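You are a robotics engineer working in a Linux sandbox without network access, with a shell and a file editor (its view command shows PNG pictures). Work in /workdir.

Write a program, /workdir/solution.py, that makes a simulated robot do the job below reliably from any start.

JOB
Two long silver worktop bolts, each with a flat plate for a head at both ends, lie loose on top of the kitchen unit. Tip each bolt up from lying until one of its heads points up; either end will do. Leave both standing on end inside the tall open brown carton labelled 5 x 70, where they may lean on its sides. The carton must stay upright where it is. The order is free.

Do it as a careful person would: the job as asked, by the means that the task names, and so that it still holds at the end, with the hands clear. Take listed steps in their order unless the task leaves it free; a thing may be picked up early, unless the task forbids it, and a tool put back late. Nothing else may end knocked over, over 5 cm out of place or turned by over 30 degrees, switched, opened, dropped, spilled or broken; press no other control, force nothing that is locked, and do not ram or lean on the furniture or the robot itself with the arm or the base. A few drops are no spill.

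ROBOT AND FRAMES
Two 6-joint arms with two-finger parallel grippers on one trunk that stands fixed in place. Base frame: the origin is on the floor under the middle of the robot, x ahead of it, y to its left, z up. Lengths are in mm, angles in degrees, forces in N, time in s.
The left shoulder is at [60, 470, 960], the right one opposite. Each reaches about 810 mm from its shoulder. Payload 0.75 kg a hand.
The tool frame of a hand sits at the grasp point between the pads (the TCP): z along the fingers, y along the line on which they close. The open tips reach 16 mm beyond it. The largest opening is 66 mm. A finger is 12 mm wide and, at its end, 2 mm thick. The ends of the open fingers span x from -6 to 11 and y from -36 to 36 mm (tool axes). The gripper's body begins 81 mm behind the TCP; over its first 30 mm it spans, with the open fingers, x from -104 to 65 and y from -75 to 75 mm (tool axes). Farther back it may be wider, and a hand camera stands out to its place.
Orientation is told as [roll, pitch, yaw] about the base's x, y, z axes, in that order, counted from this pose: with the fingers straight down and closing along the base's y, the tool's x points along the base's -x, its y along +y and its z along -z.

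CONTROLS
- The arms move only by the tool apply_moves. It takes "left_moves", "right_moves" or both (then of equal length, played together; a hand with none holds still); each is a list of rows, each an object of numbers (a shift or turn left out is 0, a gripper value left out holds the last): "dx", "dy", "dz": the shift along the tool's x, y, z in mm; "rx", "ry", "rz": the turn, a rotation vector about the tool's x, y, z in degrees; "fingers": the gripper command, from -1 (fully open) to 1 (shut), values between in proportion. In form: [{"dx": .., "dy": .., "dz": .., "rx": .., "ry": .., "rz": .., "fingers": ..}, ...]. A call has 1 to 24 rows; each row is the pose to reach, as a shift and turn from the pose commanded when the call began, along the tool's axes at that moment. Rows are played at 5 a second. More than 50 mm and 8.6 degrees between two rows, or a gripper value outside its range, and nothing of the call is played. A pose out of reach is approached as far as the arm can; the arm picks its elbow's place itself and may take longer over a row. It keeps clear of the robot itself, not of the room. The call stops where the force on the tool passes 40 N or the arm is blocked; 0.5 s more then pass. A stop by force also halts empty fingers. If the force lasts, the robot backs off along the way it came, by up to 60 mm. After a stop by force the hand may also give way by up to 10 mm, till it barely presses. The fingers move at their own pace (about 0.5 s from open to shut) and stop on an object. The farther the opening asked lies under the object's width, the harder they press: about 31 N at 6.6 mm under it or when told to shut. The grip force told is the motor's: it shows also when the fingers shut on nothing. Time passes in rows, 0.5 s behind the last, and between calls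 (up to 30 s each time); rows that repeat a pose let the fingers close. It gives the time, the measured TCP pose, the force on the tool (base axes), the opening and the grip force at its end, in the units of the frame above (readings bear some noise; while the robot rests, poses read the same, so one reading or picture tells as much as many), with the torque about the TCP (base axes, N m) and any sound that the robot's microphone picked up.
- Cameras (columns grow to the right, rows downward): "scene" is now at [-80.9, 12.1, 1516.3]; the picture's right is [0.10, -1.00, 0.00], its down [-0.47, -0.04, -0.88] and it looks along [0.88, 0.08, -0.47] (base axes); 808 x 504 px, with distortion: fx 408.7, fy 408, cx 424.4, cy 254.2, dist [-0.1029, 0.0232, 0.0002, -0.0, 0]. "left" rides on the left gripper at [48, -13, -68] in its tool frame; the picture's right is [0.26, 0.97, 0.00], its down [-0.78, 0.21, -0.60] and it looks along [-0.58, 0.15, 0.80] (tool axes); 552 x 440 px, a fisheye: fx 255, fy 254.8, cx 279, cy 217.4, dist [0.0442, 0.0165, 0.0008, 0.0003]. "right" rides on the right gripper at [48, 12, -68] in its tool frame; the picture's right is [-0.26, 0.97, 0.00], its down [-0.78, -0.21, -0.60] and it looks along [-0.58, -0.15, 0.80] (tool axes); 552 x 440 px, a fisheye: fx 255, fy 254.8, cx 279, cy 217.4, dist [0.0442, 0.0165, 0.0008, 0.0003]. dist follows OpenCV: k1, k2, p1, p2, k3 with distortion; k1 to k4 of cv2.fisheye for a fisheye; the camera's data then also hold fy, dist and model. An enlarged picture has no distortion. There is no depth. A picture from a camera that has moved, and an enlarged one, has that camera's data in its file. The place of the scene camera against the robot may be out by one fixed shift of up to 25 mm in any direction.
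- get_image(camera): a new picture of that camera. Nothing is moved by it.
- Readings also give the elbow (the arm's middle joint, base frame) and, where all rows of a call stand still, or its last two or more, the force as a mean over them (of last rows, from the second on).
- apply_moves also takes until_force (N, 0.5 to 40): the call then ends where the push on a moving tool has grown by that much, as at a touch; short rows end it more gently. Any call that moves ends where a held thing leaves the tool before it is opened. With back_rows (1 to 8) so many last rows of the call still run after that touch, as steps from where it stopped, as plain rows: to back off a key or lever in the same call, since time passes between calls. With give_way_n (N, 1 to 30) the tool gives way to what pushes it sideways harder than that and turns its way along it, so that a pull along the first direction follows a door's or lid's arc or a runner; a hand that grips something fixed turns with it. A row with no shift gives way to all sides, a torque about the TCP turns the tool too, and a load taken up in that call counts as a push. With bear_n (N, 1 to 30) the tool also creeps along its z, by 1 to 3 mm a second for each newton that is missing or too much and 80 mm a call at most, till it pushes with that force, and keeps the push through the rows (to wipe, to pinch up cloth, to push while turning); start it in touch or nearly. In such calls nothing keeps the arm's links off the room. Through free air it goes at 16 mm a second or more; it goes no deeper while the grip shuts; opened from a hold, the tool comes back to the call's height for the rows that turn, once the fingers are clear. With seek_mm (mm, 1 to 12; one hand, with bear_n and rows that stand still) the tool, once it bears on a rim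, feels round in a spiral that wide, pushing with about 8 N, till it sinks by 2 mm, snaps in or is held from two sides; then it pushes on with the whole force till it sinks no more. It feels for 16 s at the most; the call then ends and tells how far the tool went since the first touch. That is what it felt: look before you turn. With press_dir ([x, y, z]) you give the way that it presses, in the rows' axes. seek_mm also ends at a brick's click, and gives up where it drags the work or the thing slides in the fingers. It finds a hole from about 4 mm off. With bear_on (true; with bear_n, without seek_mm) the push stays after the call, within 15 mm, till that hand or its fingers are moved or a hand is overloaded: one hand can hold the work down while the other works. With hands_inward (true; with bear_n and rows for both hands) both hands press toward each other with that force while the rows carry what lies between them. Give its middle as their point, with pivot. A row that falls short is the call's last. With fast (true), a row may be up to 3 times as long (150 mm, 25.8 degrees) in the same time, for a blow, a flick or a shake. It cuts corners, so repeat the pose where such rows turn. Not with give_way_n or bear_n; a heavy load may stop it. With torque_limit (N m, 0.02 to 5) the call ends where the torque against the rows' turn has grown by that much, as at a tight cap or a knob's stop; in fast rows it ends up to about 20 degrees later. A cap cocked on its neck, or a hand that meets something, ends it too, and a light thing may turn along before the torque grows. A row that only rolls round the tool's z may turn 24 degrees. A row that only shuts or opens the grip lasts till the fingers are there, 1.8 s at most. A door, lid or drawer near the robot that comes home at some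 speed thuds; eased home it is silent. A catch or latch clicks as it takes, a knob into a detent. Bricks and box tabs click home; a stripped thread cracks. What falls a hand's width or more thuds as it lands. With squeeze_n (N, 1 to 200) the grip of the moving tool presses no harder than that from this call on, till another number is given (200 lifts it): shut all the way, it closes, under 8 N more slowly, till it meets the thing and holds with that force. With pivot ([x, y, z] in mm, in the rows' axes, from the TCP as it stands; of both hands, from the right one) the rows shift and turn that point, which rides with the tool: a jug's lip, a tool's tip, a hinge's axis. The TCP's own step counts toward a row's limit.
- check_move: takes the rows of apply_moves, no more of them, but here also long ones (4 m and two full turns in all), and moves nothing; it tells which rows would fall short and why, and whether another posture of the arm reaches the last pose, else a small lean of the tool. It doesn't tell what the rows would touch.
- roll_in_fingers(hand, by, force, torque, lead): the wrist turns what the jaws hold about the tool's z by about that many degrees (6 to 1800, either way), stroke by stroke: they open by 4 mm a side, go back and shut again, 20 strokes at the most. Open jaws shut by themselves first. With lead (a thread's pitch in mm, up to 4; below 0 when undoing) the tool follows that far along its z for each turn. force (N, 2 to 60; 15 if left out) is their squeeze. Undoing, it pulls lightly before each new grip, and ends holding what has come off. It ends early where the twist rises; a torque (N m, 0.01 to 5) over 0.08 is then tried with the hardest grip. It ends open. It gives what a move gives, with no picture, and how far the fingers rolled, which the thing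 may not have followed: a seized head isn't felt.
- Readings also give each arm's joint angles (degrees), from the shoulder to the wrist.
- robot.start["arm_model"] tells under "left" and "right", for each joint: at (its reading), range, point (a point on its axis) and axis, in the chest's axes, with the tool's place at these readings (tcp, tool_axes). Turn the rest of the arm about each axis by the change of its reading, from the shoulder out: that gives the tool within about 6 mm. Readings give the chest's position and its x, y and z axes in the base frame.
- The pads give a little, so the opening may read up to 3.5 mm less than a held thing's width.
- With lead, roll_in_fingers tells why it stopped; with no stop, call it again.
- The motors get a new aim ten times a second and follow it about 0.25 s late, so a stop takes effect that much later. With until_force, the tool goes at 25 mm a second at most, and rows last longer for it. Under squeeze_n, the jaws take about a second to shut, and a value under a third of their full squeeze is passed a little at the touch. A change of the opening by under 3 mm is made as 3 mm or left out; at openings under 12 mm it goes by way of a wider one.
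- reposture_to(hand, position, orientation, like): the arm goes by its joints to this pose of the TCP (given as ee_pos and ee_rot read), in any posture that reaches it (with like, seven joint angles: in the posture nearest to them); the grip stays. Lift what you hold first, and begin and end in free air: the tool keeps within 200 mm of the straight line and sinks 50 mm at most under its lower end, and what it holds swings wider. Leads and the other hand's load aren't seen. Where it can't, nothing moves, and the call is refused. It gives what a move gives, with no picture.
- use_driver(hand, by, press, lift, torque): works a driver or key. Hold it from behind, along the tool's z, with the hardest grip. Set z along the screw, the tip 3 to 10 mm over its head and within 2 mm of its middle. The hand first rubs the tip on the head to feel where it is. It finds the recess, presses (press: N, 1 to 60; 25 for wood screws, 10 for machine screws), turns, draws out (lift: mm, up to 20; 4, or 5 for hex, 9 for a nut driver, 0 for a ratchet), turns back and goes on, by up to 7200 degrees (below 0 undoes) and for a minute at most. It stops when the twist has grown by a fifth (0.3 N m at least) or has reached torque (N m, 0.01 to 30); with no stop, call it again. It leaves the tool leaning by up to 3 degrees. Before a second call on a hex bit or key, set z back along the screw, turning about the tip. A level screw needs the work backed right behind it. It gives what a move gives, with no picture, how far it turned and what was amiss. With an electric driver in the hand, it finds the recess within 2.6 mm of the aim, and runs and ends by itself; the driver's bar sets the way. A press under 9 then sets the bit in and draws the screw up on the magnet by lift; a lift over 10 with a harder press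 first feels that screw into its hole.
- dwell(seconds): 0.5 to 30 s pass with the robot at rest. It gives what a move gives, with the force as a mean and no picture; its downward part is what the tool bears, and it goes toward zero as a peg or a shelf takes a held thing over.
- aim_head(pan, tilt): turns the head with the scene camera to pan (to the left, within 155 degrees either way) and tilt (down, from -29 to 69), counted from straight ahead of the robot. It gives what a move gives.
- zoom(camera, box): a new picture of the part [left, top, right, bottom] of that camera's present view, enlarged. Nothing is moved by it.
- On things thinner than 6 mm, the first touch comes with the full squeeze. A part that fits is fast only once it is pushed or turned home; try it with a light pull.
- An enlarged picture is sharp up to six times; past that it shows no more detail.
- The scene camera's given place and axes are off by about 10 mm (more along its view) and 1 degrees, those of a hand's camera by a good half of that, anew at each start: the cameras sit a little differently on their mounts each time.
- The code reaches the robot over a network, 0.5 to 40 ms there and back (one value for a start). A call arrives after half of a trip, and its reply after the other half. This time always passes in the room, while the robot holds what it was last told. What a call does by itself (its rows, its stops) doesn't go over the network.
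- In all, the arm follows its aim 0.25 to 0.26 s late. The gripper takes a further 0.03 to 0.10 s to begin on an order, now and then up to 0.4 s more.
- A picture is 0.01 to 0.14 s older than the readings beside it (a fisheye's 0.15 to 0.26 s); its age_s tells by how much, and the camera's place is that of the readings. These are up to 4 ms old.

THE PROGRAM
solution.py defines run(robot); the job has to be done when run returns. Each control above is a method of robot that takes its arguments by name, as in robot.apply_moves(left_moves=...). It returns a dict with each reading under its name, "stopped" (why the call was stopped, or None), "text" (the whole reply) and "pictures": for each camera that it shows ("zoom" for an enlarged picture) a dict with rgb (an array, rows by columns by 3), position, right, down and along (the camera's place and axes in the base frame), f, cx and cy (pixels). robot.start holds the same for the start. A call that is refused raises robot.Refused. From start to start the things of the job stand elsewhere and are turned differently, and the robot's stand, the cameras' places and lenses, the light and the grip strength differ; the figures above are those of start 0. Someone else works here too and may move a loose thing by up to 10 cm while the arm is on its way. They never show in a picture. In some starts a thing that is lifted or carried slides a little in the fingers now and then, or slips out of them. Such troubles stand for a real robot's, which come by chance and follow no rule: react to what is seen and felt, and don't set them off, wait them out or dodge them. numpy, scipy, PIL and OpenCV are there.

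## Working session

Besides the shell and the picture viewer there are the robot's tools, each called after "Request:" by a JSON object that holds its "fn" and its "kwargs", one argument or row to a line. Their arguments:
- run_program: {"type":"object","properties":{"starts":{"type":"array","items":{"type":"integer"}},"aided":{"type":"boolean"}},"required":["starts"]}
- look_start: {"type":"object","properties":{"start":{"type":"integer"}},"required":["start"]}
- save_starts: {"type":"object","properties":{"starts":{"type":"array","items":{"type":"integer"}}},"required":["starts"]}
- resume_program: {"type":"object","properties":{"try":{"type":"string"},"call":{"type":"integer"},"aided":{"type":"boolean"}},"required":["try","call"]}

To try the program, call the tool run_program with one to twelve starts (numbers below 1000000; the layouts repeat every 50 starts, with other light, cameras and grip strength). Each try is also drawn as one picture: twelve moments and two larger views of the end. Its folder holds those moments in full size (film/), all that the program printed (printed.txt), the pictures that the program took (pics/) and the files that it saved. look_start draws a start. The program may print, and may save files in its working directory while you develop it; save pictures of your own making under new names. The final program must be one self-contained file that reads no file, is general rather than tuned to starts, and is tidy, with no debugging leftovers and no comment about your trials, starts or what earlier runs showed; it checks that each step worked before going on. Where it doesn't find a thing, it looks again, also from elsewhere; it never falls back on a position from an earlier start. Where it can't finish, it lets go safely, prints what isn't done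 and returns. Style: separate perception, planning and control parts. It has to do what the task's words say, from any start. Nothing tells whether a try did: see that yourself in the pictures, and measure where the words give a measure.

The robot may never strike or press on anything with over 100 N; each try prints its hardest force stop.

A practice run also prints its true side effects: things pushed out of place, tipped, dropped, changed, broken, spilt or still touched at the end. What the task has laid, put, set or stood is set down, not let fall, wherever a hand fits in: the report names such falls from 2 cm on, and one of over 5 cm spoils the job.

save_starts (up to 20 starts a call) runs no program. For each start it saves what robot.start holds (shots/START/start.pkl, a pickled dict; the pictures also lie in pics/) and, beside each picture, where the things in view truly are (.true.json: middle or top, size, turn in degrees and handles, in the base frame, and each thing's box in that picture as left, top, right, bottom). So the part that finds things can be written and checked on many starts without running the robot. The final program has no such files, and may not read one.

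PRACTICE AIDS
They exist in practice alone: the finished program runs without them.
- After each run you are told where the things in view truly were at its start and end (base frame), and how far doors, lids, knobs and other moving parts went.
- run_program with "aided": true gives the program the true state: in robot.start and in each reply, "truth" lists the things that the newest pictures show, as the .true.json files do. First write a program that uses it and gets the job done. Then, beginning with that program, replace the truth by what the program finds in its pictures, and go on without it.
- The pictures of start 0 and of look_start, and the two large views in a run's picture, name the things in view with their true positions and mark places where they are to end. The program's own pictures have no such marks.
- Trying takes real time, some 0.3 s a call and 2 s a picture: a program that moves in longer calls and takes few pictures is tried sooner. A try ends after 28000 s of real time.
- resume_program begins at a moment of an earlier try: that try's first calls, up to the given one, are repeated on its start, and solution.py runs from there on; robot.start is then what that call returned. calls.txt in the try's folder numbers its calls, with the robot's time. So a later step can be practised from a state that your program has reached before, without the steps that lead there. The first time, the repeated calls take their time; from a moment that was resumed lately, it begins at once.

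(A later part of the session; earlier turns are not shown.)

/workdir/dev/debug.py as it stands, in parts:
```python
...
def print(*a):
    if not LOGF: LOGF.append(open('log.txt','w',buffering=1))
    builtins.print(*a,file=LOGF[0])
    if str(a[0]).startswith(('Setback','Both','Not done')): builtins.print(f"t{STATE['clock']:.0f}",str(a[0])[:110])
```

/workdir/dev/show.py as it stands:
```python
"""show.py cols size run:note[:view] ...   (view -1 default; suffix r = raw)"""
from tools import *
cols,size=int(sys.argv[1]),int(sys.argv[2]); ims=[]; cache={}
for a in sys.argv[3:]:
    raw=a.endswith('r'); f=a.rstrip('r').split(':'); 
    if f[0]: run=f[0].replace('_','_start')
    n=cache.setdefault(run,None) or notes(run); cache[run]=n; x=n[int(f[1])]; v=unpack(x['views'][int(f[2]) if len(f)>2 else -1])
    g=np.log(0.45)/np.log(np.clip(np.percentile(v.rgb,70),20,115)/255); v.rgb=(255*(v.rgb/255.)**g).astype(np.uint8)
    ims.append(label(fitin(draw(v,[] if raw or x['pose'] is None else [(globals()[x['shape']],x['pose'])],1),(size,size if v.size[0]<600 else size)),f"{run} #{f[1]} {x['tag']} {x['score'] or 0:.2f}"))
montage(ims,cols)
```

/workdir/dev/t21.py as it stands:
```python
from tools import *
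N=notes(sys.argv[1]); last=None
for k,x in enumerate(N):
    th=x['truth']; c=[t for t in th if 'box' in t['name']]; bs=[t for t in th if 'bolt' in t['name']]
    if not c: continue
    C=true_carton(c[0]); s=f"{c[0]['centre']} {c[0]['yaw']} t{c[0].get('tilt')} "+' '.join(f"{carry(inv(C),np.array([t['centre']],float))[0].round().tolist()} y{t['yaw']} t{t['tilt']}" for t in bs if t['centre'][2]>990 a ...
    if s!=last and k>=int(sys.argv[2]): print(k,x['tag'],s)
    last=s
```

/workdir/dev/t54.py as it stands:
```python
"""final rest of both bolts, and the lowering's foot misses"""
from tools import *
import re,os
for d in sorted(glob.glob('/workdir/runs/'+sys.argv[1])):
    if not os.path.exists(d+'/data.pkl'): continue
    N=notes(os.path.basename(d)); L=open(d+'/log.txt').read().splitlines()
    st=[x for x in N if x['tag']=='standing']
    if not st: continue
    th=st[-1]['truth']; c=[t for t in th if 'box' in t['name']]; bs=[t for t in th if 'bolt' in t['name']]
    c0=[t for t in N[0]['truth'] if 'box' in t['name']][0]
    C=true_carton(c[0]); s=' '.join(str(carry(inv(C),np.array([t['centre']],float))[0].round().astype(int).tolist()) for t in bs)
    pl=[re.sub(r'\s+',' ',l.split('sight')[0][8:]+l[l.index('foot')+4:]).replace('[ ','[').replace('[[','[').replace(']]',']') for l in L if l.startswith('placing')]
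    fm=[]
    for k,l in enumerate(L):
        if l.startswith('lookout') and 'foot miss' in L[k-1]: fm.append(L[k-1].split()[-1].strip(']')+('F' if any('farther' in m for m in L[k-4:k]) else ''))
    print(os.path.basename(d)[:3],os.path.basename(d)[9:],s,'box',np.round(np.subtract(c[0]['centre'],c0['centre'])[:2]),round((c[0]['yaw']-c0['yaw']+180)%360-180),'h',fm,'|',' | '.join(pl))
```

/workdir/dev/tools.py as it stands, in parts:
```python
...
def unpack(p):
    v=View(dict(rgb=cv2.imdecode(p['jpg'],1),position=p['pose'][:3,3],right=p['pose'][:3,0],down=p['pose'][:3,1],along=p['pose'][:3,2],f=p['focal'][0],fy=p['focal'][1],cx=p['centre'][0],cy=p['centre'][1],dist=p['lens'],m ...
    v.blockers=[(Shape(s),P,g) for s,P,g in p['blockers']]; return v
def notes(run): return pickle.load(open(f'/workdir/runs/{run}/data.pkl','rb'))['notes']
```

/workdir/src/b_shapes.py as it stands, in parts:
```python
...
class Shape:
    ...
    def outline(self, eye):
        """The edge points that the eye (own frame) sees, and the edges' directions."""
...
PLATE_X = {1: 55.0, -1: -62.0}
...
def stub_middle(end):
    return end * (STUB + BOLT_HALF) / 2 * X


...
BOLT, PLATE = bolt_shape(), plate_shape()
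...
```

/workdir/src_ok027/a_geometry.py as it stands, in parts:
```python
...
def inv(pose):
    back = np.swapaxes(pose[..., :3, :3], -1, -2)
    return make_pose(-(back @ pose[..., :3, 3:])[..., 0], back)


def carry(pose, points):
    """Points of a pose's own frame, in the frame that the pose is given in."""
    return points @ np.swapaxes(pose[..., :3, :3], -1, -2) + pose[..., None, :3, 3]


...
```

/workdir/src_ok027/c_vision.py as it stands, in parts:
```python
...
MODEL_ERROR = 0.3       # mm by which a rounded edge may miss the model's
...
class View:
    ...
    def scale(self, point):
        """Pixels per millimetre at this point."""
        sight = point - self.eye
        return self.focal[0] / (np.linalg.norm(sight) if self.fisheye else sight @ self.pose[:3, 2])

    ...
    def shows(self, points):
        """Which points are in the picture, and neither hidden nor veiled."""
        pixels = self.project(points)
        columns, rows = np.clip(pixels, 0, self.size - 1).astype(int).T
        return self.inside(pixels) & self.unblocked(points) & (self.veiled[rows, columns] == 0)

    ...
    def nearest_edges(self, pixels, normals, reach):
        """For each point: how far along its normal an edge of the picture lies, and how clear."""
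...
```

```bash
cd /workdir; cd dev; python t54.py '029_*' 2>&1 | cut -c1-220; for s in 270 267 261 226 211; do echo == $s; python t21.py 029_start$s 0 | cut -c1-200; done
```

```text
029 211 [22, -6, 76] [4, -6, 76] box [0. 0.] 0 h ['0.9', '-0.3F'] | -1.19 [16.1 3.9 6. ] up [7.4 -10.7 134.4] | -1.4 [14.5 4.6 4.5] up [7.4 -10.7 134.4] | -1.82 [-0. 1. 10.5] up [10.1 -13. 134. ]
029 222 [18, -10, 76] [-25, -7, 76] box [0. 0.] 1 h ['-0.4', '1.1'] | -0.37 [8.2 0.6 3. ] up [7.4 -10.7 134.4] | -1.31 [-18.9 -0.3 1.5] up [-4.4 -6.5 134.8]
029 223 [-20, -2, 76] [13, -7, 76] box [0. 0.] 0 h ['-0.5', '2.6'] | -0.25 [-12.4 5.2 3. ] up [-7.4 -10.7 134.4] | -0.29 [19.5 -5.5 1.5] up [0. 0. 135.]
029 224 [21, -5, 76] [-16, -4, 76] box [ 0. -1.] 0 h ['-1.1', '0.9F'] | -0.28 [12.5 5.2 4.5] up [7.4 -10.7 134.4] | -0.08 [-13.5 1. 1.5] up [-4.4 -6.5 134.8]
029 225 [21, -14, 76] [-22, -8, 76] box [0. 0.] 0 h ['2.1', '-0.7'] | -0.39 [9.3 -2.4 4.5] up [7.4 -10.7 134.4] | -0.42 [-18.5 -0.1 1.5] up [-4.4 -6.5 134.8]
029 226 [-6, -11, 75] [-17, 9, 76] box [0. 0.] 0 h ['1.5', '0.9'] | -0.4 [-8.4 0. 1.5] up [-7.4 10.7 134.4] | -0.32 [18.6 -14.5 1.5] up [-3. 4.3 134.9]
029 227 [24, -6, 76] [-16, -7, 76] box [0. 0.] 0 h ['-1.7', '-0.9'] | -0.35 [15.7 4.1 6. ] up [7.4 -10.7 134.4] | -0.55 [-15.8 0.8 1.5] up [-4.4 -6.5 134.8]
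029 228 [-17, -5, 76] [27, -9, 77] box [0. 0.] 0 h ['2.6', '2.8'] | -0.45 [-9.5 5. 3. ] up [-7.4 -10.7 134.4] | -0.32 [23.7 -6.9 1.5] up [0. 0. 135.]
029 229 [-23, -6, 76] [25, -8, 77] box [ 0. -1.] 0 h ['3.7F', '1.5'] | -0.1 [-15.4 4.3 1.5] up [-7.4 -10.7 134.4] | -0.3 [19. -0.3 1.5] up [4.4 -6.5 134.8]
029 261 [-2, -3, 74] [-17, -7, 75] box [0. 0.] 0 h ['-0.6', '2.6'] | -1.35 [16.3 3.8 6. ] up [7.4 -10.7 134.4] | -1.55 [-0. 5.5 12. ] up [8.9 -8.2 134.5]
029 267 [22, -4, 76] [-6, -1, 70] box [0. 0.] 0 h ['1.6', '-3.1'] | -0.92 [16.7 3.7 3. ] up [7.4 -10.7 134.4] | -1.1 [-18.5 13.7 6. ] up [7.3 -15.5 133.9]
029 270 [0, 0, 67] [-16, -20, 80] box [0. 2.] -2 h ['-1.2', '18.8F'] | -0.16 [15.8 4.1 4.5] up [7.4 -10.7 134.4] | -0.19 [14.9 4.5 4.5] up [7.4 -10.7 134.4] | -1.38 [24.3 -10.3 6. ] up [-14.7 1.5 134.2]
== 270
0 carton [449.0, -41.0, 1047.0] -103.0 t0 
11 in hand [449.0, -41.0, 1047.0] -103.0 t0 [80.0, -17.0, 252.0] y39.0 t94
12 register [449.0, -41.0, 1047.0] -103.0 t0 [80.0, -18.0, 252.0] y39.0 t94
16 carton before hand [449.0, -41.0, 1047.0] -103.0 t0 [80.0, -18.0, 253.0] y39.0 t94
23 in hand [449.0, -41.0, 1047.0] -103.0 t0 [1.0, 0.0, 241.0] y84.0 t92
24 register [449.0, -41.0, 1047.0] -103.0 t0 [1.0, -1.0, 243.0] y80.0 t92
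29 carton again [449.0, -41.0, 1047.0] -103.0 t0 [85.0, -10.0, 248.0] y86.0 t92
30 in hand [449.0, -41.0, 1047.0] -103.0 t0 [84.0, -7.0, 249.0] y58.0 t93
31 register [449.0, -41.0, 1047.0] -103.0 t0 [84.0, -7.0, 249.0] y57.0 t93
35 in hand [449.0, -41.0, 1047.0] -103.0 t0 [-1.0, -1.0, 241.0] y-21.0 t90
36 register [449.0, -41.0, 1047.0] -103.0 t0 [-1.0, -1.0, 240.0] y-22.0 t90
40 register [449.0, -41.0, 1047.0] -103.0 t0 [-1.0, 2.0, 169.0] y-103.0 t89
44 register [449.0, -41.0, 1047.0] -104.0 t0 [21.0, 1.0, 76.0] y18.0 t94
48 peek [449.0, -40.0, 1047.0] -104.0 t0 [-8.0, -3.0, 72.0] y-80.0 t70
58 in hand [449.0, -40.0, 1047.0] -104.0 t0 [-8.0, -3.0, 72.0] y-80.0 t70 [-98.0, -27.0, 243.0] y-86.0 t108
59 register [449.0, -40.0, 1047.0] -104.0 t0 [-8.0, -3.0, 72.0] y-80.0 t70 [-98.0, -27.0, 242.0] y-86.0 t108
63 in hand [449.0, -40.0, 1047.0] -104.0 t0 [-8.0, -3.0, 72.0] y-80.0 t70 [-26.0, -8.0, 239.0] y-88.0 t107
68 register [449.0, -40.0, 1047.0] -104.0 t0 [-8.0, -3.0, 72.0] y-80.0 t70 [-8.0, -6.0, 172.0] y-89.0 t106
72 register [449.0, -40.0, 1047.0] -104.0 t0 [-8.0, -3.0, 72.0] y-80.0 t71 [12.0, -8.0, 98.0] y-86.0 t96
76 peek [449.0, -39.0, 1047.0] -105.0 t0 [0.0, -0.0, 67.0] y-79.0 t61 [-16.0, -20.0, 80.0] y-14.0 t87
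== 267
0 carton [373.0, -200.0, 1047.0] 179.0 t0 
20 in hand [373.0, -200.0, 1047.0] 179.0 t0 [89.0, 2.0, 242.0] y-89.0 t90
21 carton before hand [373.0, -200.0, 1047.0] 179.0 t0 [89.0, 2.0, 242.0] y-88.0 t90
23 register [373.0, -200.0, 1047.0] 179.0 t0 [89.0, 2.0, 243.0] y-88.0 t90
28 in hand [373.0, -200.0, 1047.0] 179.0 t0 [1.0, 1.0, 244.0] y111.0 t90
34 register [373.0, -200.0, 1047.0] 179.0 t0 [-1.0, 4.0, 175.0] y88.0 t90
39 register [373.0, -200.0, 1047.0] 179.0 t0 [17.0, 2.0, 76.0] y-59.0 t94
44 peek [373.0, -200.0, 1047.0] 179.0 t0 [22.0, -4.0, 76.0] y-53.0 t97
54 in hand [373.0, -200.0, 1047.0] 179.0 t0 [22.0, -4.0, 76.0] y-53.0 t97 [9.0, -116.0, 248.0] y103.0 t112
55 register [373.0, -200.0, 1047.0] 179.0 t0 [22.0, -4.0, 76.0] y-53.0 t97 [9.0, -116.0, 250.0] y103.0 t112
59 in hand [373.0, -200.0, 1047.0] 179.0 t0 [22.0, -4.0, 76.0] y-53.0 t97 [8.0, -25.0, 236.0] y114.0 t106
60 register [373.0, -200.0, 1047.0] 179.0 t0 [22.0, -4.0, 76.0] y-53.0 t97 [8.0, -25.0, 237.0] y113.0 t106
64 register [373.0, -200.0, 1047.0] 179.0 t0 [22.0, -4.0, 76.0] y-53.0 t97 [-6.0, -8.0, 170.0] y111.0 t107
68 register [373.0, -200.0, 1047.0] 179.0 t0 [22.0, -4.0, 76.0] y-53.0 t97 [-18.0, 5.0, 76.0] y120.0 t97
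72 peek [373.0, -200.0, 1047.0] 179.0 t0 [22.0, -4.0, 76.0] y-50.0 t97 [-6.0, -1.0, 70.0] y130.0 t110
== 261
0 carton [391.0, -232.0, 1047.0] 143.0 t0 
11 in hand [391.0, -232.0, 1047.0] 143.0 t0 [97.0, 23.0, 239.0] y141.0 t100
12 carton before hand [391.0, -232.0, 1047.0] 143.0 t0 [97.0, 22.0, 239.0] y142.0 t100
19 in hand [391.0, -232.0, 1047.0] 143.0 t0 [32.0, 7.0, 237.0] y149.0 t107
20 register [391.0, -232.0, 1047.0] 143.0 t0 [31.0, 6.0, 237.0] y149.0 t107
25 register [391.0, -232.0, 1047.0] 143.0 t0 [13.0, 4.0, 171.0] y150.0 t107
30 register [391.0, -232.0, 1047.0] 143.0 t0 [18.0, 4.0, 82.0] y87.0 t94
35 peek [391.0, -232.0, 1047.0] 143.0 t0 [23.0, -4.0, 75.0] y89.0 t98
50 in hand [391.0, -232.0, 1047.0] 143.0 t0 [23.0, -4.0, 75.0] y89.0 t98 [32.0, -32.0, 237.0] y101.0 t114
51 register [391.0, -232.0, 1047.0] 143.0 t0 [23.0, -4.0, 75.0] y89.0 t98 [31.0, -33.0, 237.0] y102.0 t114
55 register [391.0, -232.0, 1047.0] 143.0 t0 [23.0, -4.0, 75.0] y89.0 t98 [9.0, -14.0, 166.0] y101.0 t113
59 register [391.0, -232.0, 1047.0] 143.0 t0 [23.0, -4.0, 75.0] y89.0 t98 [3.0, -2.0, 89.0] y113.0 t96
63 peek [391.0, -232.0, 1047.0] 143.0 t0 [-2.0, -3.0, 74.0] y2.0 t78 [-17.0, -7.0, 75.0] y-16.0 t76
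== 226
0 carton [409.0, 21.0, 1048.0] 174.0 t1 
11 in hand [409.0, 21.0, 1048.0] 174.0 t1 [24.0, -84.0, 251.0] y151.0 t91
12 register [409.0, 21.0, 1048.0] 174.0 t1 [24.0, -85.0, 251.0] y151.0 t91
16 in hand [409.0, 21.0, 1048.0] 174.0 t1 [-3.0, -2.0, 242.0] y-25.0 t90
17 register [409.0, 21.0, 1048.0] 174.0 t1 [-3.0, -2.0, 242.0] y-24.0 t90
21 in hand [409.0, 21.0, 1048.0] 174.0 t1 [-3.0, -0.0, 243.0] y1.0 t90
22 register [409.0, 21.0, 1048.0] 174.0 t1 [-1.0, -0.0, 244.0] y-19.0 t90
26 register [409.0, 21.0, 1048.0] 174.0 t1 [-3.0, -2.0, 173.0] y-26.0 t89
30 register [409.0, 21.0, 1048.0] 174.0 t1 [-14.0, 5.0, 78.0] y-57.0 t85
34 peek [409.0, 21.0, 1048.0] 174.0 t1 [-17.0, 9.0, 76.0] y-61.0 t81
44 in hand [409.0, 21.0, 1048.0] 174.0 t1 [-7.0, 93.0, 247.0] y-120.0 t70 [-17.0, 9.0, 76.0] y-61.0 t81
45 before hand [409.0, 21.0, 1048.0] 174.0 t1 [-7.0, 94.0, 247.0] y-120.0 t70 [-17.0, 9.0, 76.0] y-61.0 t81
48 before hand [409.0, 21.0, 1048.0] 174.0 t1 [-8.0, 95.0, 247.0] y-120.0 t69 [-17.0, 9.0, 76.0] y-61.0 t81
49 in hand [409.0, 21.0, 1048.0] 174.0 t1 [-7.0, 95.0, 246.0] y-120.0 t69 [-17.0, 9.0, 76.0] y-61.0 t81
50 in hand [409.0, 21.0, 1048.0] 174.0 t1 [26.0, -75.0, 228.0] y-53.0 t91 [-17.0, 9.0, 76.0] y-61.0 t81
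51 register [409.0, 21.0, 1048.0] 174.0 t1 [26.0, -74.0, 229.0] y-57.0 t91 [-17.0, 9.0, 76.0] y-61.0 t81
55 in hand [409.0, 21.0, 1048.0] 174.0 t1 [-3.0, -7.0, 241.0] y-176.0 t90 [-17.0, 9.0, 76.0] y-61.0 t81
56 register [409.0, 21.0, 1048.0] 174.0 t1 [-3.0, -7.0, 242.0] y-169.0 t90 [-17.0, 9.0, 76.0] y-61.0 t81
60 register [409.0, 21.0, 1048.0] 174.0 t1 [-3.0, -6.0, 175.0] y175.0 t90 [-17.0, 9.0, 76.0] y-61.0 t81
64 register [409.0, 21.0, 1048.0] 174.0 t1 [14.0, -12.0, 79.0] y128.0 t88 [-17.0, 9.0, 76.0] y-61.0 t81
68 peek [409.0, 21.0, 1048.0] 174.0 t1 [-6.0, -11.0, 75.0] y165.0 t83 [-17.0, 9.0, 76.0] y-61.0 t80
== 211
0 carton [391.0, -232.0, 1047.0] 143.0 t0 
11 in hand [391.0, -232.0, 1047.0] 143.0 t0 [98.0, 18.0, 240.0] y146.0 t100
14 register [391.0, -232.0, 1047.0] 143.0 t0 [99.0, 19.0, 240.0] y146.0 t100
19 in hand [391.0, -232.0, 1047.0] 143.0 t0 [20.0, 3.0, 238.0] y178.0 t95
20 carton again [391.0, -232.0, 1047.0] 143.0 t0 [103.0, 15.0, 248.0] y172.0 t95
21 carton [391.0, -232.0, 1047.0] 143.0 t0 
24 in hand [391.0, -232.0, 1047.0] 143.0 t0 [97.0, 18.0, 250.0] y143.0 t101
25 carton before hand [391.0, -232.0, 1047.0] 143.0 t0 [97.0, 18.0, 249.0] y143.0 t101
32 in hand [391.0, -232.0, 1047.0] 143.0 t0 [19.0, 4.0, 241.0] y161.0 t97
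38 register [391.0, -232.0, 1047.0] 143.0 t0 [6.0, 4.0, 174.0] y158.0 t97
43 register [391.0, -232.0, 1047.0] 143.0 t0 [17.0, 1.0, 82.0] y92.0 t93
48 peek [391.0, -232.0, 1047.0] 143.0 t0 [22.0, -5.0, 76.0] y92.0 t97
63 in hand [391.0, -232.0, 1047.0] 143.0 t0 [22.0, -5.0, 76.0] y92.0 t97 [34.0, -35.0, 232.0] y111.0 t110
64 register [391.0, -232.0, 1047.0] 143.0 t0 [22.0, -5.0, 76.0] y92.0 t97 [35.0, -36.0, 233.0] y112.0 t110
68 in hand [391.0, -232.0, 1047.0] 143.0 t0 [22.0, -5.0, 76.0] y92.0 t97 [36.0, -27.0, 232.0] y109.0 t112
69 register [391.0, -232.0, 1047.0] 143.0 t0 [22.0, -5.0, 76.0] y92.0 t97 [36.0, -27.0, 234.0] y109.0 t112
73 register [391.0, -232.0, 1047.0] 143.0 t0 [22.0, -5.0, 76.0] y92.0 t97 [11.0, -10.0, 167.0] y110.0 t113
77 register [391.0, -232.0, 1047.0] 143.0 t0 [22.0, -5.0, 76.0] y92.0 t97 [4.0, -9.0, 92.0] y113.0 t98
81 peek [391.0, -232.0, 1047.0] 143.0 t0 [22.0, -6.0, 76.0] y98.0 t98 [4.0, -6.0, 76.0] y113.0 t102
```

```bash
cd /workdir; grep -n -B14 'not to be seen' runs/029_start222/log.txt | cut -c1-170 | head -70; echo; grep -n -B7 'not to be seen' runs/029_start223/log.txt | cut -c1-170 | head -50;  echo; grep -n -B14 'not to be seen' runs/029_start270/log.txt | cut -c1-170 | head -70
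```

```text
70-held [-0.1 -0.6 -1.8  1.1  0.2  0.4]
71-deliver left -1.31 -1.55
72-#39 c112 t199 in hand 0.69 n142 [-1.   0.4  1.5 -0.4  0.1 -0.3]
73-held [ 0.3 -0.2  0.1  1.6  0.3  0.3]
74-watch post -0.67 [ 458.6 -136.6 1135.7]
75-#40 c115 t206 carton before hand 0.83 n428 [ 9.8 -0.8 -1.6  0.3  1.3 -2.3]
76-#41 c117 t206 in hand 0.71 n142 [-1.   0.4  1.5 -0.3  0.1 -0.3]
77-held [ 0.3 -0.2  0.1  1.5  0.3  0.3]
78-#42 c124 t214 register 0.67 n25 
79-#43 c124 t214 register 0.58 n29 
80-#44 c124 t214 register 0.00 n0 
81-#45 c124 t214 register 0.82 n211 
82-   shown [48]
83-#46 c124 t214 stereo 0.74 n60 [ 0.9 11.  -3.4  3.4  2.4  0.7]
84:Setback: the held bolt is not to be seen over the carton.
--
88-#50 c136 t245 carton again 0.82 n232 [-0.1 -0.1  0.1  0.4 -1.5  0. ]
89-deliver left -1.31 -1.55
90-#51 c139 t256 in hand 0.61 n142 [-0.9  0.5  1.3 -0.4  0.  -0.3]
91-held [ 0.2 -0.1 -0.2  1.6  0.3  0.3]
92-watch post -0.67 [ 458.5 -136.6 1135.6]
93-#52 c142 t263 carton before hand 0.84 n430 [ 8.4 -1.8 -0.2  0.4  1.3 -2.3]
94-#53 c144 t263 in hand 0.70 n142 [-1.   0.3  1.7 -0.4  0.1 -0.4]
95-held [ 0.2 -0.2  0.3  1.6  0.4  0.3]
96-#54 c151 t271 register 0.65 n23 
97-#55 c151 t271 register 0.55 n29 
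98-#56 c151 t271 register 0.00 n0 
99-#57 c151 t271 register 0.83 n211 
100-   shown [49]
101-#58 c151 t271 stereo 0.73 n60 [ 2.3  9.9 -4.3  4.   2.3 -0.8]
102:Setback: the held bolt is not to be seen over the carton.
--
106-#62 c163 t302 carton again 0.83 n232 [ 0.2 -0.1 -0.2  0.4 -1.5  0. ]
107-deliver left -1.31 -1.55
108-#63 c166 t314 in hand 0.70 n143 [-1.1  0.3  2.  -0.4  0.1 -0.4]
109-held [ 0.1 -0.1  0.7  1.6  0.3  0.2]
110-watch post -0.67 [ 458.7 -136.6 1135.7]
111-#64 c169 t320 carton before hand 0.84 n430 [ 8.4 -2.2  0.4  0.4  1.2 -2.3]
112-#65 c171 t320 in hand 0.71 n142 [-1.   0.3  1.7 -0.3  0.1 -0.4]
113-held [ 0.1 -0.1  0.3  1.6  0.3  0.2]
114-#66 c178 t328 register 0.65 n23 
115-#67 c178 t328 register 0.55 n28 
116-#68 c178 t328 register 0.00 n0 
117-#69 c178 t328 register 0.82 n209 
118-   shown [48]
119-#70 c178 t328 stereo 0.70 n60 [ 3.5  8.8 -5.   4.7  2.4 -2.8]
120:Setback: the held bolt is not to be seen over the carton.

74-#41 c121 t207 register 0.81 n232 
75-#42 c121 t207 register 0.82 n232 
76-   shown [153, 86, 154]
77-#43 c121 t207 stereo 0.27 n417 [16.5 -3.6 11.3  5.2 -5.2  4.8]
78-watch post -0.6 [ 288.2 -179.3 1120.7]
79-#44 c124 t215 carton before hand 0.76 n310 [11.6 -4.8 -0.6  0.6  2.1 -0.2]
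80-#45 c126 t215 in hand 0.34 n172 [ 0.6 -0.1  0.2 -1.2  0.  -0.3]
81:Setback: the bolt is not to be seen in the hand.
--
87-#49 c137 t236 register 0.81 n232 
88-#50 c137 t236 register 0.81 n232 
89-   shown [153, 86, 154]
90-#51 c137 t236 stereo 0.27 n419 [17.9 -3.5 10.   5.1 -3.8  5.1]
91-watch post -0.6 [ 288.1 -179.3 1120.9]
92-#52 c140 t245 carton before hand 0.77 n310 [ 9.1 -1.8 -1.1  0.5  2.3 -0.2]
93-#53 c142 t245 in hand 0.35 n172 [ 0.2  0.1  1.  -1.2  0.  -0.4]
94:Setback: the bolt is not to be seen in the hand.
95-#54 c144 t249 carton again 0.83 n232 [-0.1  0.1  0.1 -1.2  0.4 -0.1]
96-deliver left -0.41 -1.11
97-#55 c147 t258 in hand 0.50 n173 [ 0.2  0.2  1.5 -1.2  0.  -0.4]
98-held [ 3.4  0.5 -1.2 -3.4 -0.5  0.4]
99-watch post -0.6 [ 288.  -179.3 1121. ]
100-#56 c150 t263 carton before hand 0.77 n310 [ 9.  -2.5 -0.9  0.4  2.3 -0.2]
101-#57 c152 t263 in hand 0.34 n164 [ 0.3 -0.   0.7 -1.8  0.  -0.8]
102:Setback: the bolt is not to be seen in the hand.
103-#58 c154 t268 carton again 0.83 n232 [ 0.  -0.  -0.1 -1.2  0.4  0. ]
104-deliver left -0.41 -1.11
105-#59 c157 t277 in hand 0.51 n172 [ 0.6  0.   0.8 -1.1  0.  -0.3]
106-held [ 3.4  0.7 -2.  -3.3 -0.5  0.5]
107-watch post -0.6 [ 288.1 -179.3 1120.9]
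108-#60 c160 t283 carton before hand 0.77 n310 [ 8.4 -2.4 -0.9  0.6  2.2 -0.1]
109-#61 c162 t283 in hand 0.36 n164 [ 0.4 -0.   0.6 -1.9  0.  -0.7]
110:Setback: the bolt is not to be seen in the hand.

33-#21 c61 t88 register 0.75 n158 
34-   shown [90, 162, 145, 185]
35-#22 c61 t88 stereo 0.47 n581 [ -6.6   5.7   5.7   1.6  -3.2 -11.4]
36-   vs truth: centre [-0.2  0.7 -0.3] tilt 86.6 94
37-slide [ 0.9 -1.8 -6.5]
38-placing -0.16 sight 0.87 side 250.0 foot [[15.8  4.1  4.5]] up [  7.4 -10.7 134.4]
39-#23 c69 t102 in hand 0.65 n150 [-0.2  1.6  0.8 -0.4  0.   1.2]
40-held [ 0.8 -2.5  0.8 12.3  4.2  0.6]
41-#24 c76 t108 register 0.88 n214 
42-#25 c76 t108 register 0.81 n232 
43-#26 c76 t108 register 0.82 n232 
44-#27 c76 t108 register 0.74 n157 
45-   shown [152, 136, 134, 135]
46-#28 c76 t108 stereo 0.43 n557 [-2.5 -0.3  2.8  1.3  0.  -0.8]
47:Setback: the held bolt is not to be seen over the carton.
```

```bash
cd /workdir; for d in runs/029_*; do stat -c '%y %n' $d/film.png $d/log.txt | cut -c12-19,36-; done; ls -la --time-style=full-iso runs/028_start221/film.png
```

```text
00:00:00 runs/029_start211/film.png
10:12:08 runs/029_start211/log.txt
00:00:00 runs/029_start222/film.png
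10:16:55 runs/029_start222/log.txt
00:00:00 runs/029_start223/film.png
10:15:22 runs/029_start223/log.txt
00:00:00 runs/029_start224/film.png
10:10:33 runs/029_start224/log.txt
00:00:00 runs/029_start225/film.png
10:10:45 runs/029_start225/log.txt
00:00:00 runs/029_start226/film.png
10:11:08 runs/029_start226/log.txt
00:00:00 runs/029_start227/film.png
10:12:21 runs/029_start227/log.txt
00:00:00 runs/029_start228/film.png
10:09:00 runs/029_start228/log.txt
00:00:00 runs/029_start229/film.png
10:09:17 runs/029_start229/log.txt
00:00:00 runs/029_start261/film.png
10:07:55 runs/029_start261/log.txt
00:00:00 runs/029_start267/film.png
10:10:12 runs/029_start267/log.txt
00:00:00 runs/029_start270/film.png
10:11:11 runs/029_start270/log.txt
-rw-r--r-- 1 agent agent 1498629 1970-01-01 00:00:00.000000000 +0000 runs/028_start221/film.png
```

```bash
cd /workdir/dev; python show.py 3 520 029_223:45:0 029_223:45:1 029_223:43:2 029_270:23:0 029_270:23:1 029_270:28:3 && echo ok; sed -n 60,80p ../runs/029_start223/log.txt | cut -c1-150; sed -n 12,36p ../runs/029_start270/log.txt | cut -c1-150
```

```text
ok
pick left 1 -0.29 [0. 0. 0.]
#33 c94 t167 before hand 0.67 n354 [11.8  3.2 -4.8 -1.5  2.1  1.5]
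#34 c96 t170 still lying 0.70 n177 
#35 c99 t173 before hand 0.49 n212 [  2.  -10.3   2.7  -0.4   0.2  -1. ]
#36 c103 t176 before hand 0.45 n215 [ 0.5  0.1 -2.  -1.2  0.2  0.1]
#37 c107 t180 before hand 0.41 n204 [-0.1 -0.4  0.2 -0.1 -0.2 -0.8]
pinch miss: out, up, aside [ 0.7 -2.6 -0.3] 
opening 4.8
#38 c111 t186 in hand 0.54 n166 [ 1.2  1.6  0.9 -1.8 -0.   0.3]
held [ 2.6  0.3 -2.5 -2.2 -0.5  0.3]
deliver left -0.41 -1.11
#39 c115 t200 in hand 0.51 n172 [ 0.3  0.1  1.1 -1.1  0.  -0.3]
held [ 3.3  0.7 -1.6 -3.3 -0.5  0.6]
#40 c121 t207 register 0.84 n232 
#41 c121 t207 register 0.81 n232 
#42 c121 t207 register 0.82 n232 
   shown [153, 86, 154]
#43 c121 t207 stereo 0.27 n417 [16.5 -3.6 11.3  5.2 -5.2  4.8]
watch post -0.6 [ 288.2 -179.3 1120.7]
#44 c124 t215 carton before hand 0.76 n310 [11.6 -4.8 -0.6  0.6  2.1 -0.2]
#45 c126 t215 in hand 0.34 n172 [ 0.6 -0.1  0.2 -1.2  0.  -0.3]
#8 c29 t46 before hand 0.54 n153 [-0.9  0.4  0.1  0.2 -0.2 -0.4]
#9 c33 t50 before hand 0.54 n129 [ 1.7  0.8  1.  -0.2  0.3  0.4]
pinch miss: out, up, aside [-0.5 -1.4 -0.1] 
opening 5.0
#10 c37 t56 in hand 0.80 n149 [  1.1  -0.6  -5.4 -17.4   5.   -7.1]
held [ 1.1 -3.6 -0.2 18.8  5.4  1.2]
deliver right -0.28 -1.29
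#11 c41 t65 in hand 0.74 n149 [ 0.2 -0.  -0.4 -2.3  0.  -0.9]
held [ 1.  -3.8 -0.7 21.2  5.5  1.2]
#12 c49 t72 register 0.88 n214 
#13 c49 t72 register 0.81 n232 
#14 c49 t72 register 0.82 n232 
   shown [90, 162, 144]
#15 c49 t72 stereo 0.42 n390 [-5.2  4.5  9.9  5.3  1.   3.3]
watch post -0.6 [ 345.3   97.6 1121.4]
#16 c52 t80 carton before hand 0.73 n316 [ 1.1  4.  -0.2  2.3 -0.9 -1.2]
#17 c54 t80 in hand 0.74 n149 [ 0.2  0.  -0.4 -2.7  0.  -1. ]
held [ 1.  -3.9 -0.7 21.6  5.5  1.3]
#18 c61 t88 register 0.88 n214 
#19 c61 t88 register 0.80 n232 
#20 c61 t88 register 0.82 n232 
#21 c61 t88 register 0.75 n158 
   shown [90, 162, 145, 185]
#22 c61 t88 stereo 0.47 n581 [ -6.6   5.7   5.7   1.6  -3.2 -11.4]
   vs truth: centre [-0.2  0.7 -0.3] tilt 86.6 94
```

View /workdir/dbg/m.png

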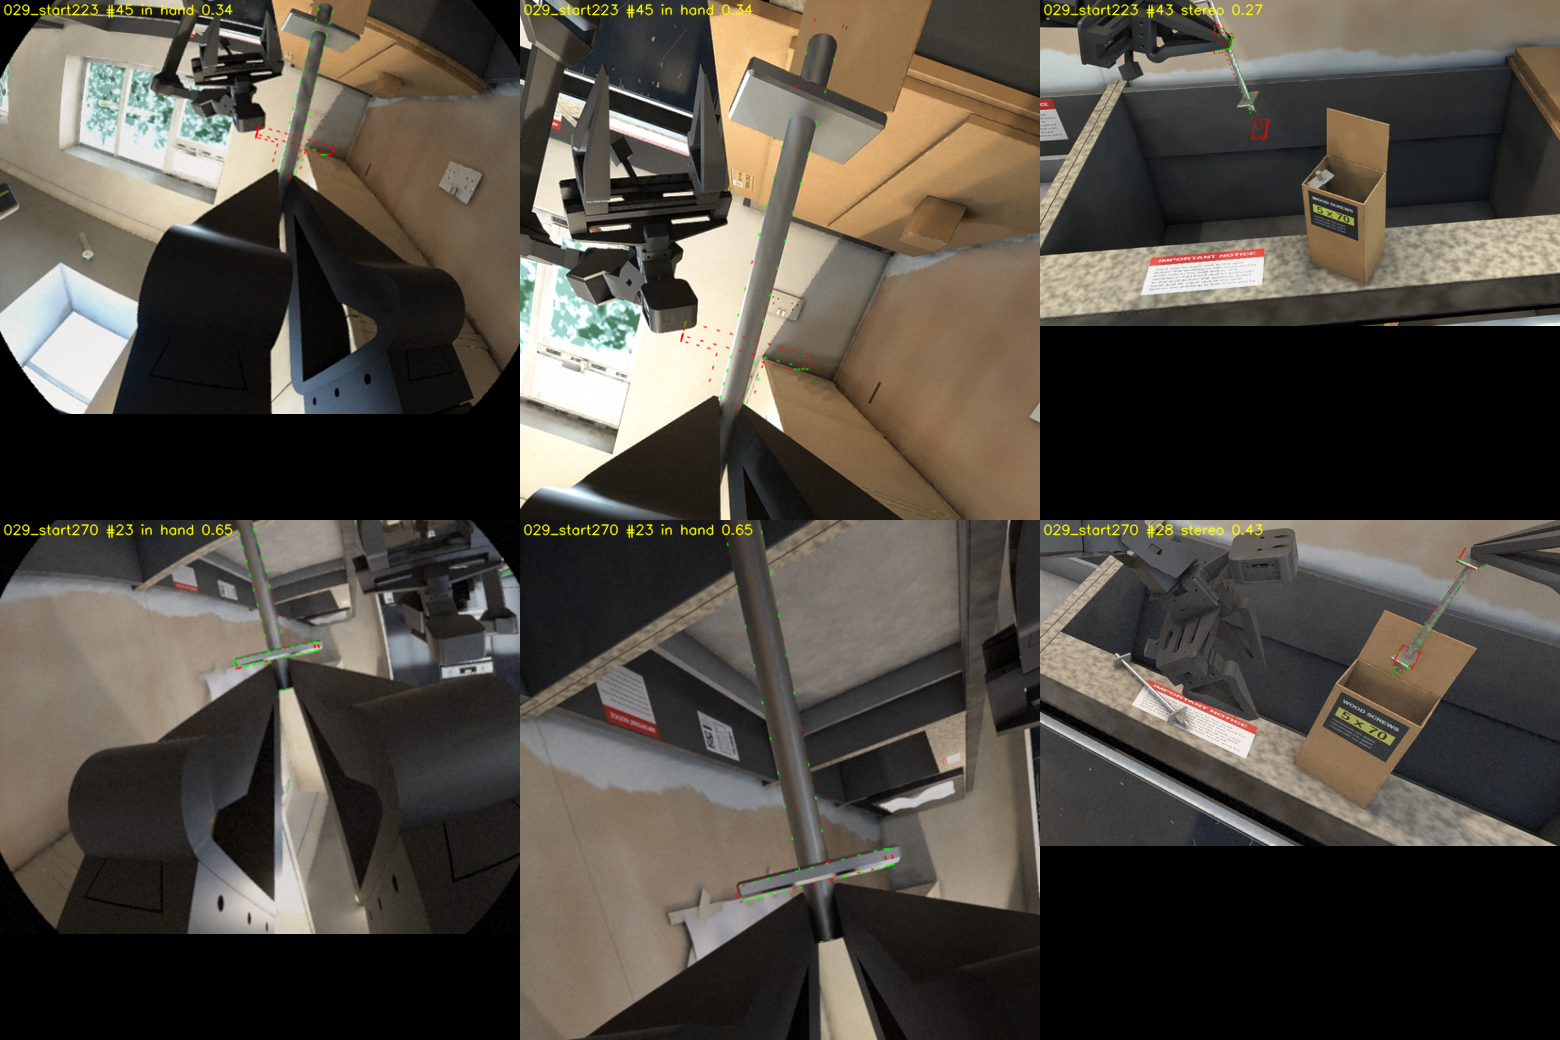

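```bash
cd /workdir/dev; cat show.py | head -30; sed -n 48,75p ../runs/029_start270/log.txt | cut -c1-150; python show.py 3 520 029_270:47:0r 029_270:47:1r 029_270:47:2r 028_220:28:0r 028_220:28:1r 028_220:28:2r
```

```text
"""show.py cols size run:note[:view] ...   (view -1 default; suffix r = raw)"""
from tools import *
cols,size=int(sys.argv[1]),int(sys.argv[2]); ims=[]; cache={}
for a in sys.argv[3:]:
    raw=a.endswith('r'); f=a.rstrip('r').split(':'); 
    if f[0]: run=f[0].replace('_','_start')
    n=cache.setdefault(run,None) or notes(run); cache[run]=n; x=n[int(f[1])]; v=unpack(x['views'][int(f[2]) if len(f)>2 else -1])
    g=np.log(0.45)/np.log(np.clip(np.percentile(v.rgb,70),20,115)/255); v.rgb=(255*(v.rgb/255.)**g).astype(np.uint8)
    ims.append(label(fitin(draw(v,[] if raw or x['pose'] is None else [(globals()[x['shape']],x['pose'])],1),(size,size if v.size[0]<600 else size)),f"{run} #{f[1]} {x['tag']} {x['score'] or 0:.2f}"))
montage(ims,cols)
#29 c79 t115 carton again 0.82 n232 [-0.1  0.   0.1 -0.3 -0.2  0. ]
deliver right -0.16 -1.29
#30 c83 t122 in hand 0.66 n150 [-0.4  1.7  1.6 -0.7  0.1  1.2]
held [ 0.7 -2.8  1.6 12.6  4.2  0.8]
#31 c89 t128 register 0.88 n214 
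#32 c89 t128 register 0.81 n232 
#33 c89 t128 register 0.82 n232 
   shown [89, 134, 150]
#34 c89 t128 stereo 0.72 n347 [  2.   -1.3   2.1   3.1  -1.  -17.9]
   vs truth: centre [ 0.7 -0.   0.6] tilt 86.8 93
slide [  2.2  -0.7 -12.9]
placing -0.19 sight 0.87 side 250.0 foot [[14.9  4.5  4.5]] up [  7.4 -10.7 134.4]
#35 c93 t136 in hand 0.72 n128 [ 0.7  1.7 -1.7  2.6 -0.1  2.5]
held [ 0.5  0.7 -2.  -3.8  1.9  0. ]
#36 c99 t143 register 0.88 n214 
#37 c99 t143 register 0.82 n232 
#38 c99 t143 register 0.82 n232 
   shown [137, 135, 134]
#39 c99 t143 stereo 0.68 n409 [-3.2  0.6  0.9  0.3 -0.5 -0.7]
   vs truth: centre [-0.  -0.4  0.7] tilt 89.5 90
   foot miss [-0.5  0.5 -1.3]
#40 c106 t153 register 0.88 n195 
#41 c106 t153 register 0.80 n223 
#42 c106 t153 register 0.82 n220 
   shown [80, 81, 81]
#43 c106 t153 stereo 0.71 n242 [ 0.1 -0.2 -0.2 -0.5  0.2 -0.2]
   vs truth: centre [ 0.3 -0.2 -0.4] tilt 89.0 89
   foot miss [ 1.4 -1.  -6.4]
```

View /workdir/dbg/m.png

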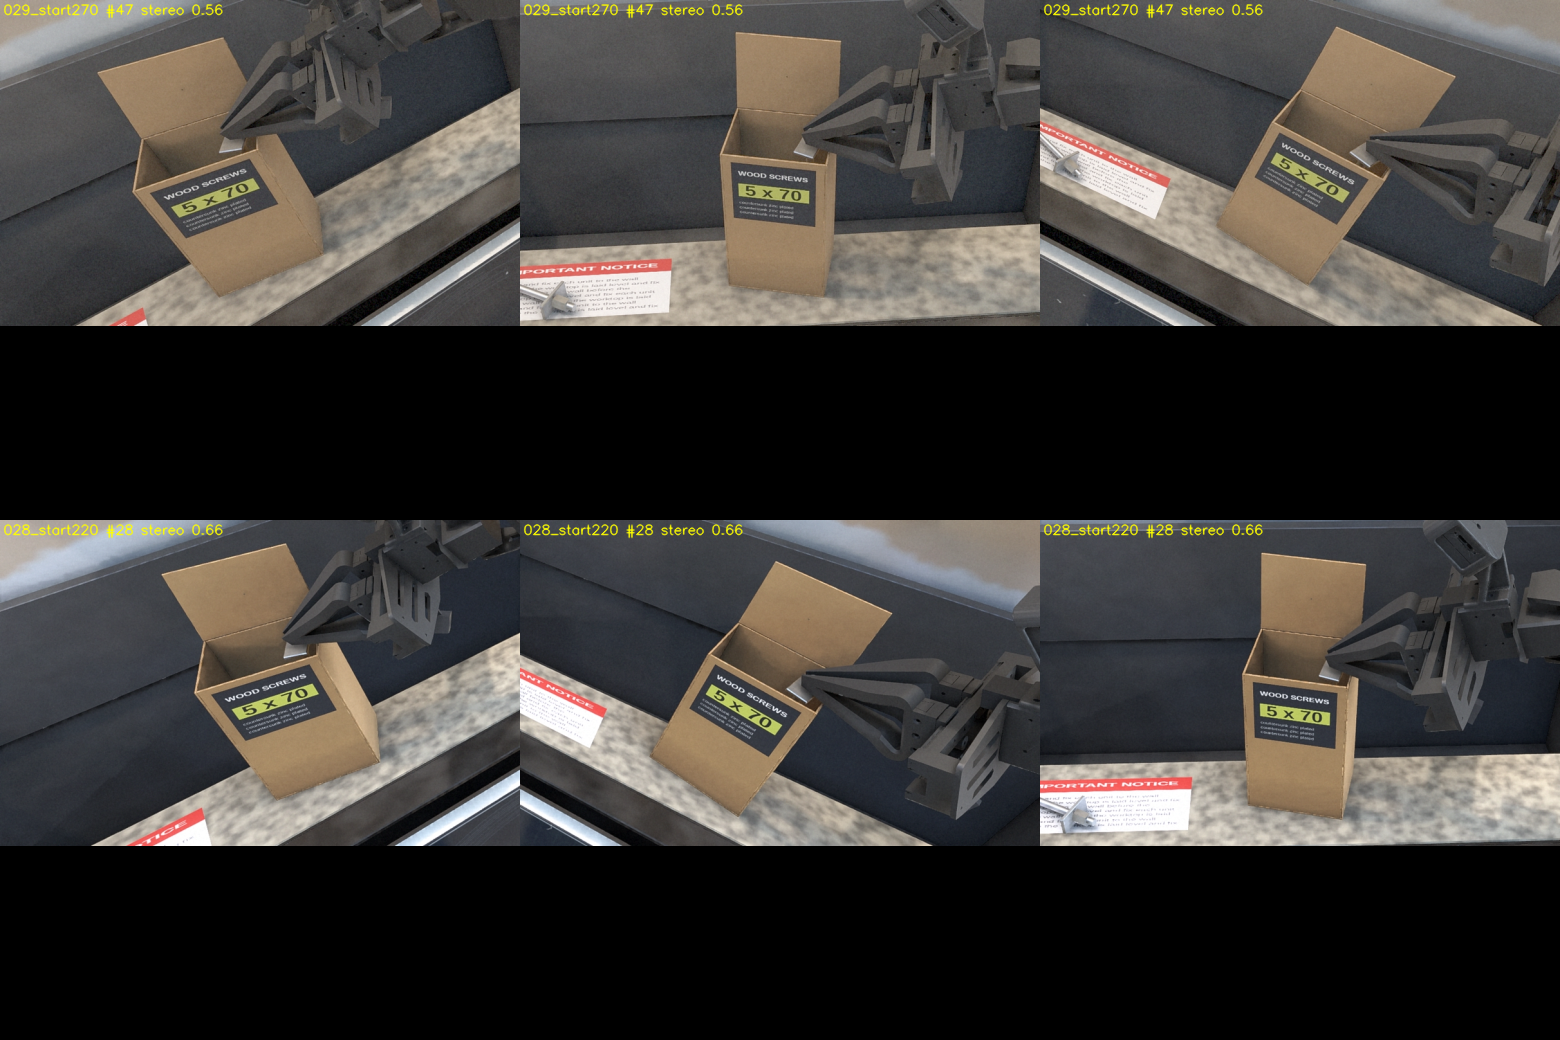

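```bash
cd /workdir/dev; cat tools.py | head -50; cat > t62.py <<'E'
"""share of the near plate's outline that shows in the close fits"""
from tools import *
import sys
rows=[]
for d in sorted(glob.glob('../runs/02[6-9]_*')):
    run=d.split('/')[-1]
    try: N=notes(run)
    except Exception as e: continue
    for i,x in enumerate(N):
        if x['tag'] in('before hand','in hand') and x['pose'] is not None:
            V=[unpack(v) for v in x['views']]; P=x['pose']
            end=min((1,-1),key=lambda e:np.linalg.norm(carry(P,stub_middle(e)[None])[0]))
            ms=[]
            for v in V:
                pts,pix,nor=v.outline(BOLT,P); loc=carry(inv(P),pts)
                use=v.shows(pts)&(np.abs(loc[:,0]-PLATE_X[end])<2)&(np.hypot(loc[:,1],loc[:,2])>6.5)
                if use.any():
                    c=np.clip(MODEL_ERROR*v.scale(pts[use].mean(0)),1,2.5); ms.append(v.nearest_edges(pix[use],nor[use],c)[1])
            m=np.concatenate(ms) if ms else np.zeros(0)
            rows.append((m.sum()/(len(m)+5),len(m),x['score'],run,i,x['tag']))
rows.sort()
for r in rows[:45]: print('%.2f n%d whole %.2f %s #%d %s'%r)
print(len(rows),np.percentile([r[0] for r in rows],[5,10,25,50]))
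E
time python t62.py
```

```text
import pickle,glob,time,json,sys
import numpy as np
np.set_printoptions(precision=1,suppress=True,linewidth=170)
LOG=[]
def note(*a): pass
for f in sorted(glob.glob('/workdir/src/*.py')): exec(compile(open(f).read(),f,'exec'))
def draw(view,items,up=1):
    im=view.rgb[:,:,::-1].copy()
    if up!=1: im=cv2.resize(im,None,fx=up,fy=up,interpolation=cv2.INTER_CUBIC)
    for shape,pose in items:
        pts,px,n=view.outline(shape,pose); use=view.inside(px)&view.unblocked(pts)
        if not use.any(): continue
        e,m=view.nearest_edges(px[use],n[use],1.0)
        for p,nn,mm in zip((px[use]+.5)*up-.5,n[use],m):
            t=nn[::-1]*[-1,1]*1.5*up
            cv2.line(im,tuple(np.round((p-t)*16).astype(int)),tuple(np.round((p+t)*16).astype(int)),(0,255,0) if mm>0.4 else (0,0,255),1,cv2.LINE_AA,4)
    return im
def crop(view,im,shape,pose,size,pad=12):
    px=view.project(carry(pose,shape.corners)); lo=np.clip(px.min(0)-pad,0,view.size-20).astype(int); hi=np.clip(px.max(0)+pad,lo+20,view.size).astype(int)
    k=im.shape[1]/view.size[0]; c=im[int(lo[1]*k):int(hi[1]*k),int(lo[0]*k):int(hi[0]*k)]
    return fitin(c,size)
def fitin(c,size):
    s=min(size[0]/c.shape[1],size[1]/c.shape[0]); c=cv2.resize(c,(max(1,int(c.shape[1]*s)),max(1,int(c.shape[0]*s))),interpolation=cv2.INTER_AREA if s<1 else cv2.INTER_CUBIC)
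    return np.pad(c,((0,size[1]-c.shape[0]),(0,size[0]-c.shape[1]),(0,0)))
def montage(ims,cols,out='/workdir/dbg/m.png'):
    ims=list(ims)
    while len(ims)%cols: ims.append(np.zeros_like(ims[0]))
    cv2.imwrite(out,np.vstack([np.hstack(ims[k:k+cols]) for k in range(0,len(ims),cols)]))
def label(im,t): cv2.putText(im,t,(3,14),0,0.45,(0,255,255),1,cv2.LINE_AA); return im
def true_carton(t):
    R=rot(t['yaw']*Z); return make_pose(np.array([*t['centre'][:2],945.])-4*R[:,1],R)
def true_bolt(t): return make_pose(t['centre'],rot(t['yaw']*Z))
def load_pic(f):
    d=json.load(open(f[:-3]+'json')); d['rgb']=cv2.imread(f)[:,:,::-1].copy(); return d

R0=np.diag([-1.,1,-1])
def read_pose(r,side): return make_pose(r[side+'_ee_pos'],Rotation.from_euler('xyz',r[side+'_ee_rot'],degrees=True).as_matrix()@R0)
def unpack(p):
    v=View(dict(rgb=cv2.imdecode(p['jpg'],1),position=p['pose'][:3,3],right=p['pose'][:3,0],down=p['pose'][:3,1],along=p['pose'][:3,2],f=p['focal'][0],fy=p['focal'][1],cx=p['centre'][0],cy=p['centre'][1],dist=p['lens'],model='fisheye' if p['fisheye'] else ''))
    v.blockers=[(Shape(s),P,g) for s,P,g in p['blockers']]; return v
def notes(run): return pickle.load(open(f'/workdir/runs/{run}/data.pkl','rb'))['notes']
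0.08 n88 whole 0.08 026_start177 #6 before hand
0.09 n88 whole 0.09 029_start227 #7 before hand
0.10 n96 whole 0.09 028_start213 #42 before hand
0.11 n94 whole 0.26 026_start153 #74 before hand
0.12 n110 whole 0.26 026_start153 #54 before hand
0.13 n106 whole 0.27 026_start153 #51 before hand
0.13 n112 whole 0.28 026_start153 #68 before hand
0.14 n98 whole 0.28 026_start153 #71 before hand
0.14 n94 whole 0.28 026_start153 #48 before hand
0.15 n92 whole 0.34 029_start223 #57 in hand
0.16 n100 whole 0.34 029_start223 #45 in hand
0.18 n86 whole 0.17 029_start229 #7 before hand
0.18 n92 whole 0.36 029_start223 #61 in hand
0.19 n100 whole 0.35 029_start223 #53 in hand
0.20 n88 whole 0.15 027_start204 #7 before hand
0.21 n86 whole 0.16 027_start208 #7 before hand
0.25 n88 whole 0.17 028_start212 #40 before hand
0.26 n88 whole 0.20 026_start161 #40 before hand
0.32 n100 whole 0.16 028_start219 #7 before hand
0.35 n100 whole 0.41 029_start223 #37 before hand
0.37 n90 whole 0.32 028_start210 #35 before hand
0.37 n100 whole 0.45 029_start223 #36 before hand
0.38 n100 whole 0.24 028_start211 #7 before hand
0.40 n90 whole 0.32 026_start153 #6 before hand
0.40 n100 whole 0.39 027_start207 #37 before hand
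0.43 n86 whole 0.50 027_start207 #57 before hand
0.43 n98 whole 0.54 029_start223 #38 in hand
0.45 n88 whole 0.49 029_start223 #35 before hand
0.45 n100 whole 0.50 029_start223 #55 in hand
0.45 n100 whole 0.51 029_start223 #39 in hand
0.45 n100 whole 0.50 029_start223 #47 in hand
0.46 n100 whole 0.51 029_start223 #59 in hand
0.46 n104 whole 0.59 028_start221 #33 before hand
0.47 n92 whole 0.48 027_start153 #48 in hand
0.48 n106 whole 0.56 029_start228 #5 before hand
0.49 n106 whole 0.59 027_start209 #33 before hand
0.49 n104 whole 0.54 028_start216 #48 before hand
0.49 n92 whole 0.64 026_start153 #11 before hand
0.49 n94 whole 0.50 026_start171 #6 before hand
0.50 n104 whole 0.59 026_start159 #41 before hand
0.50 n104 whole 0.53 028_start221 #35 before hand
0.51 n88 whole 0.54 027_start207 #58 before hand
0.51 n90 whole 0.50 026_start171 #7 before hand
0.52 n88 whole 0.56 027_start153 #16 in hand
0.52 n104 whole 0.63 026_start161 #38 before hand
933 [0.5 0.6 0.6 0.7]
real	0m21.642s
user	0m21.690s
sys	0m1.559s
```

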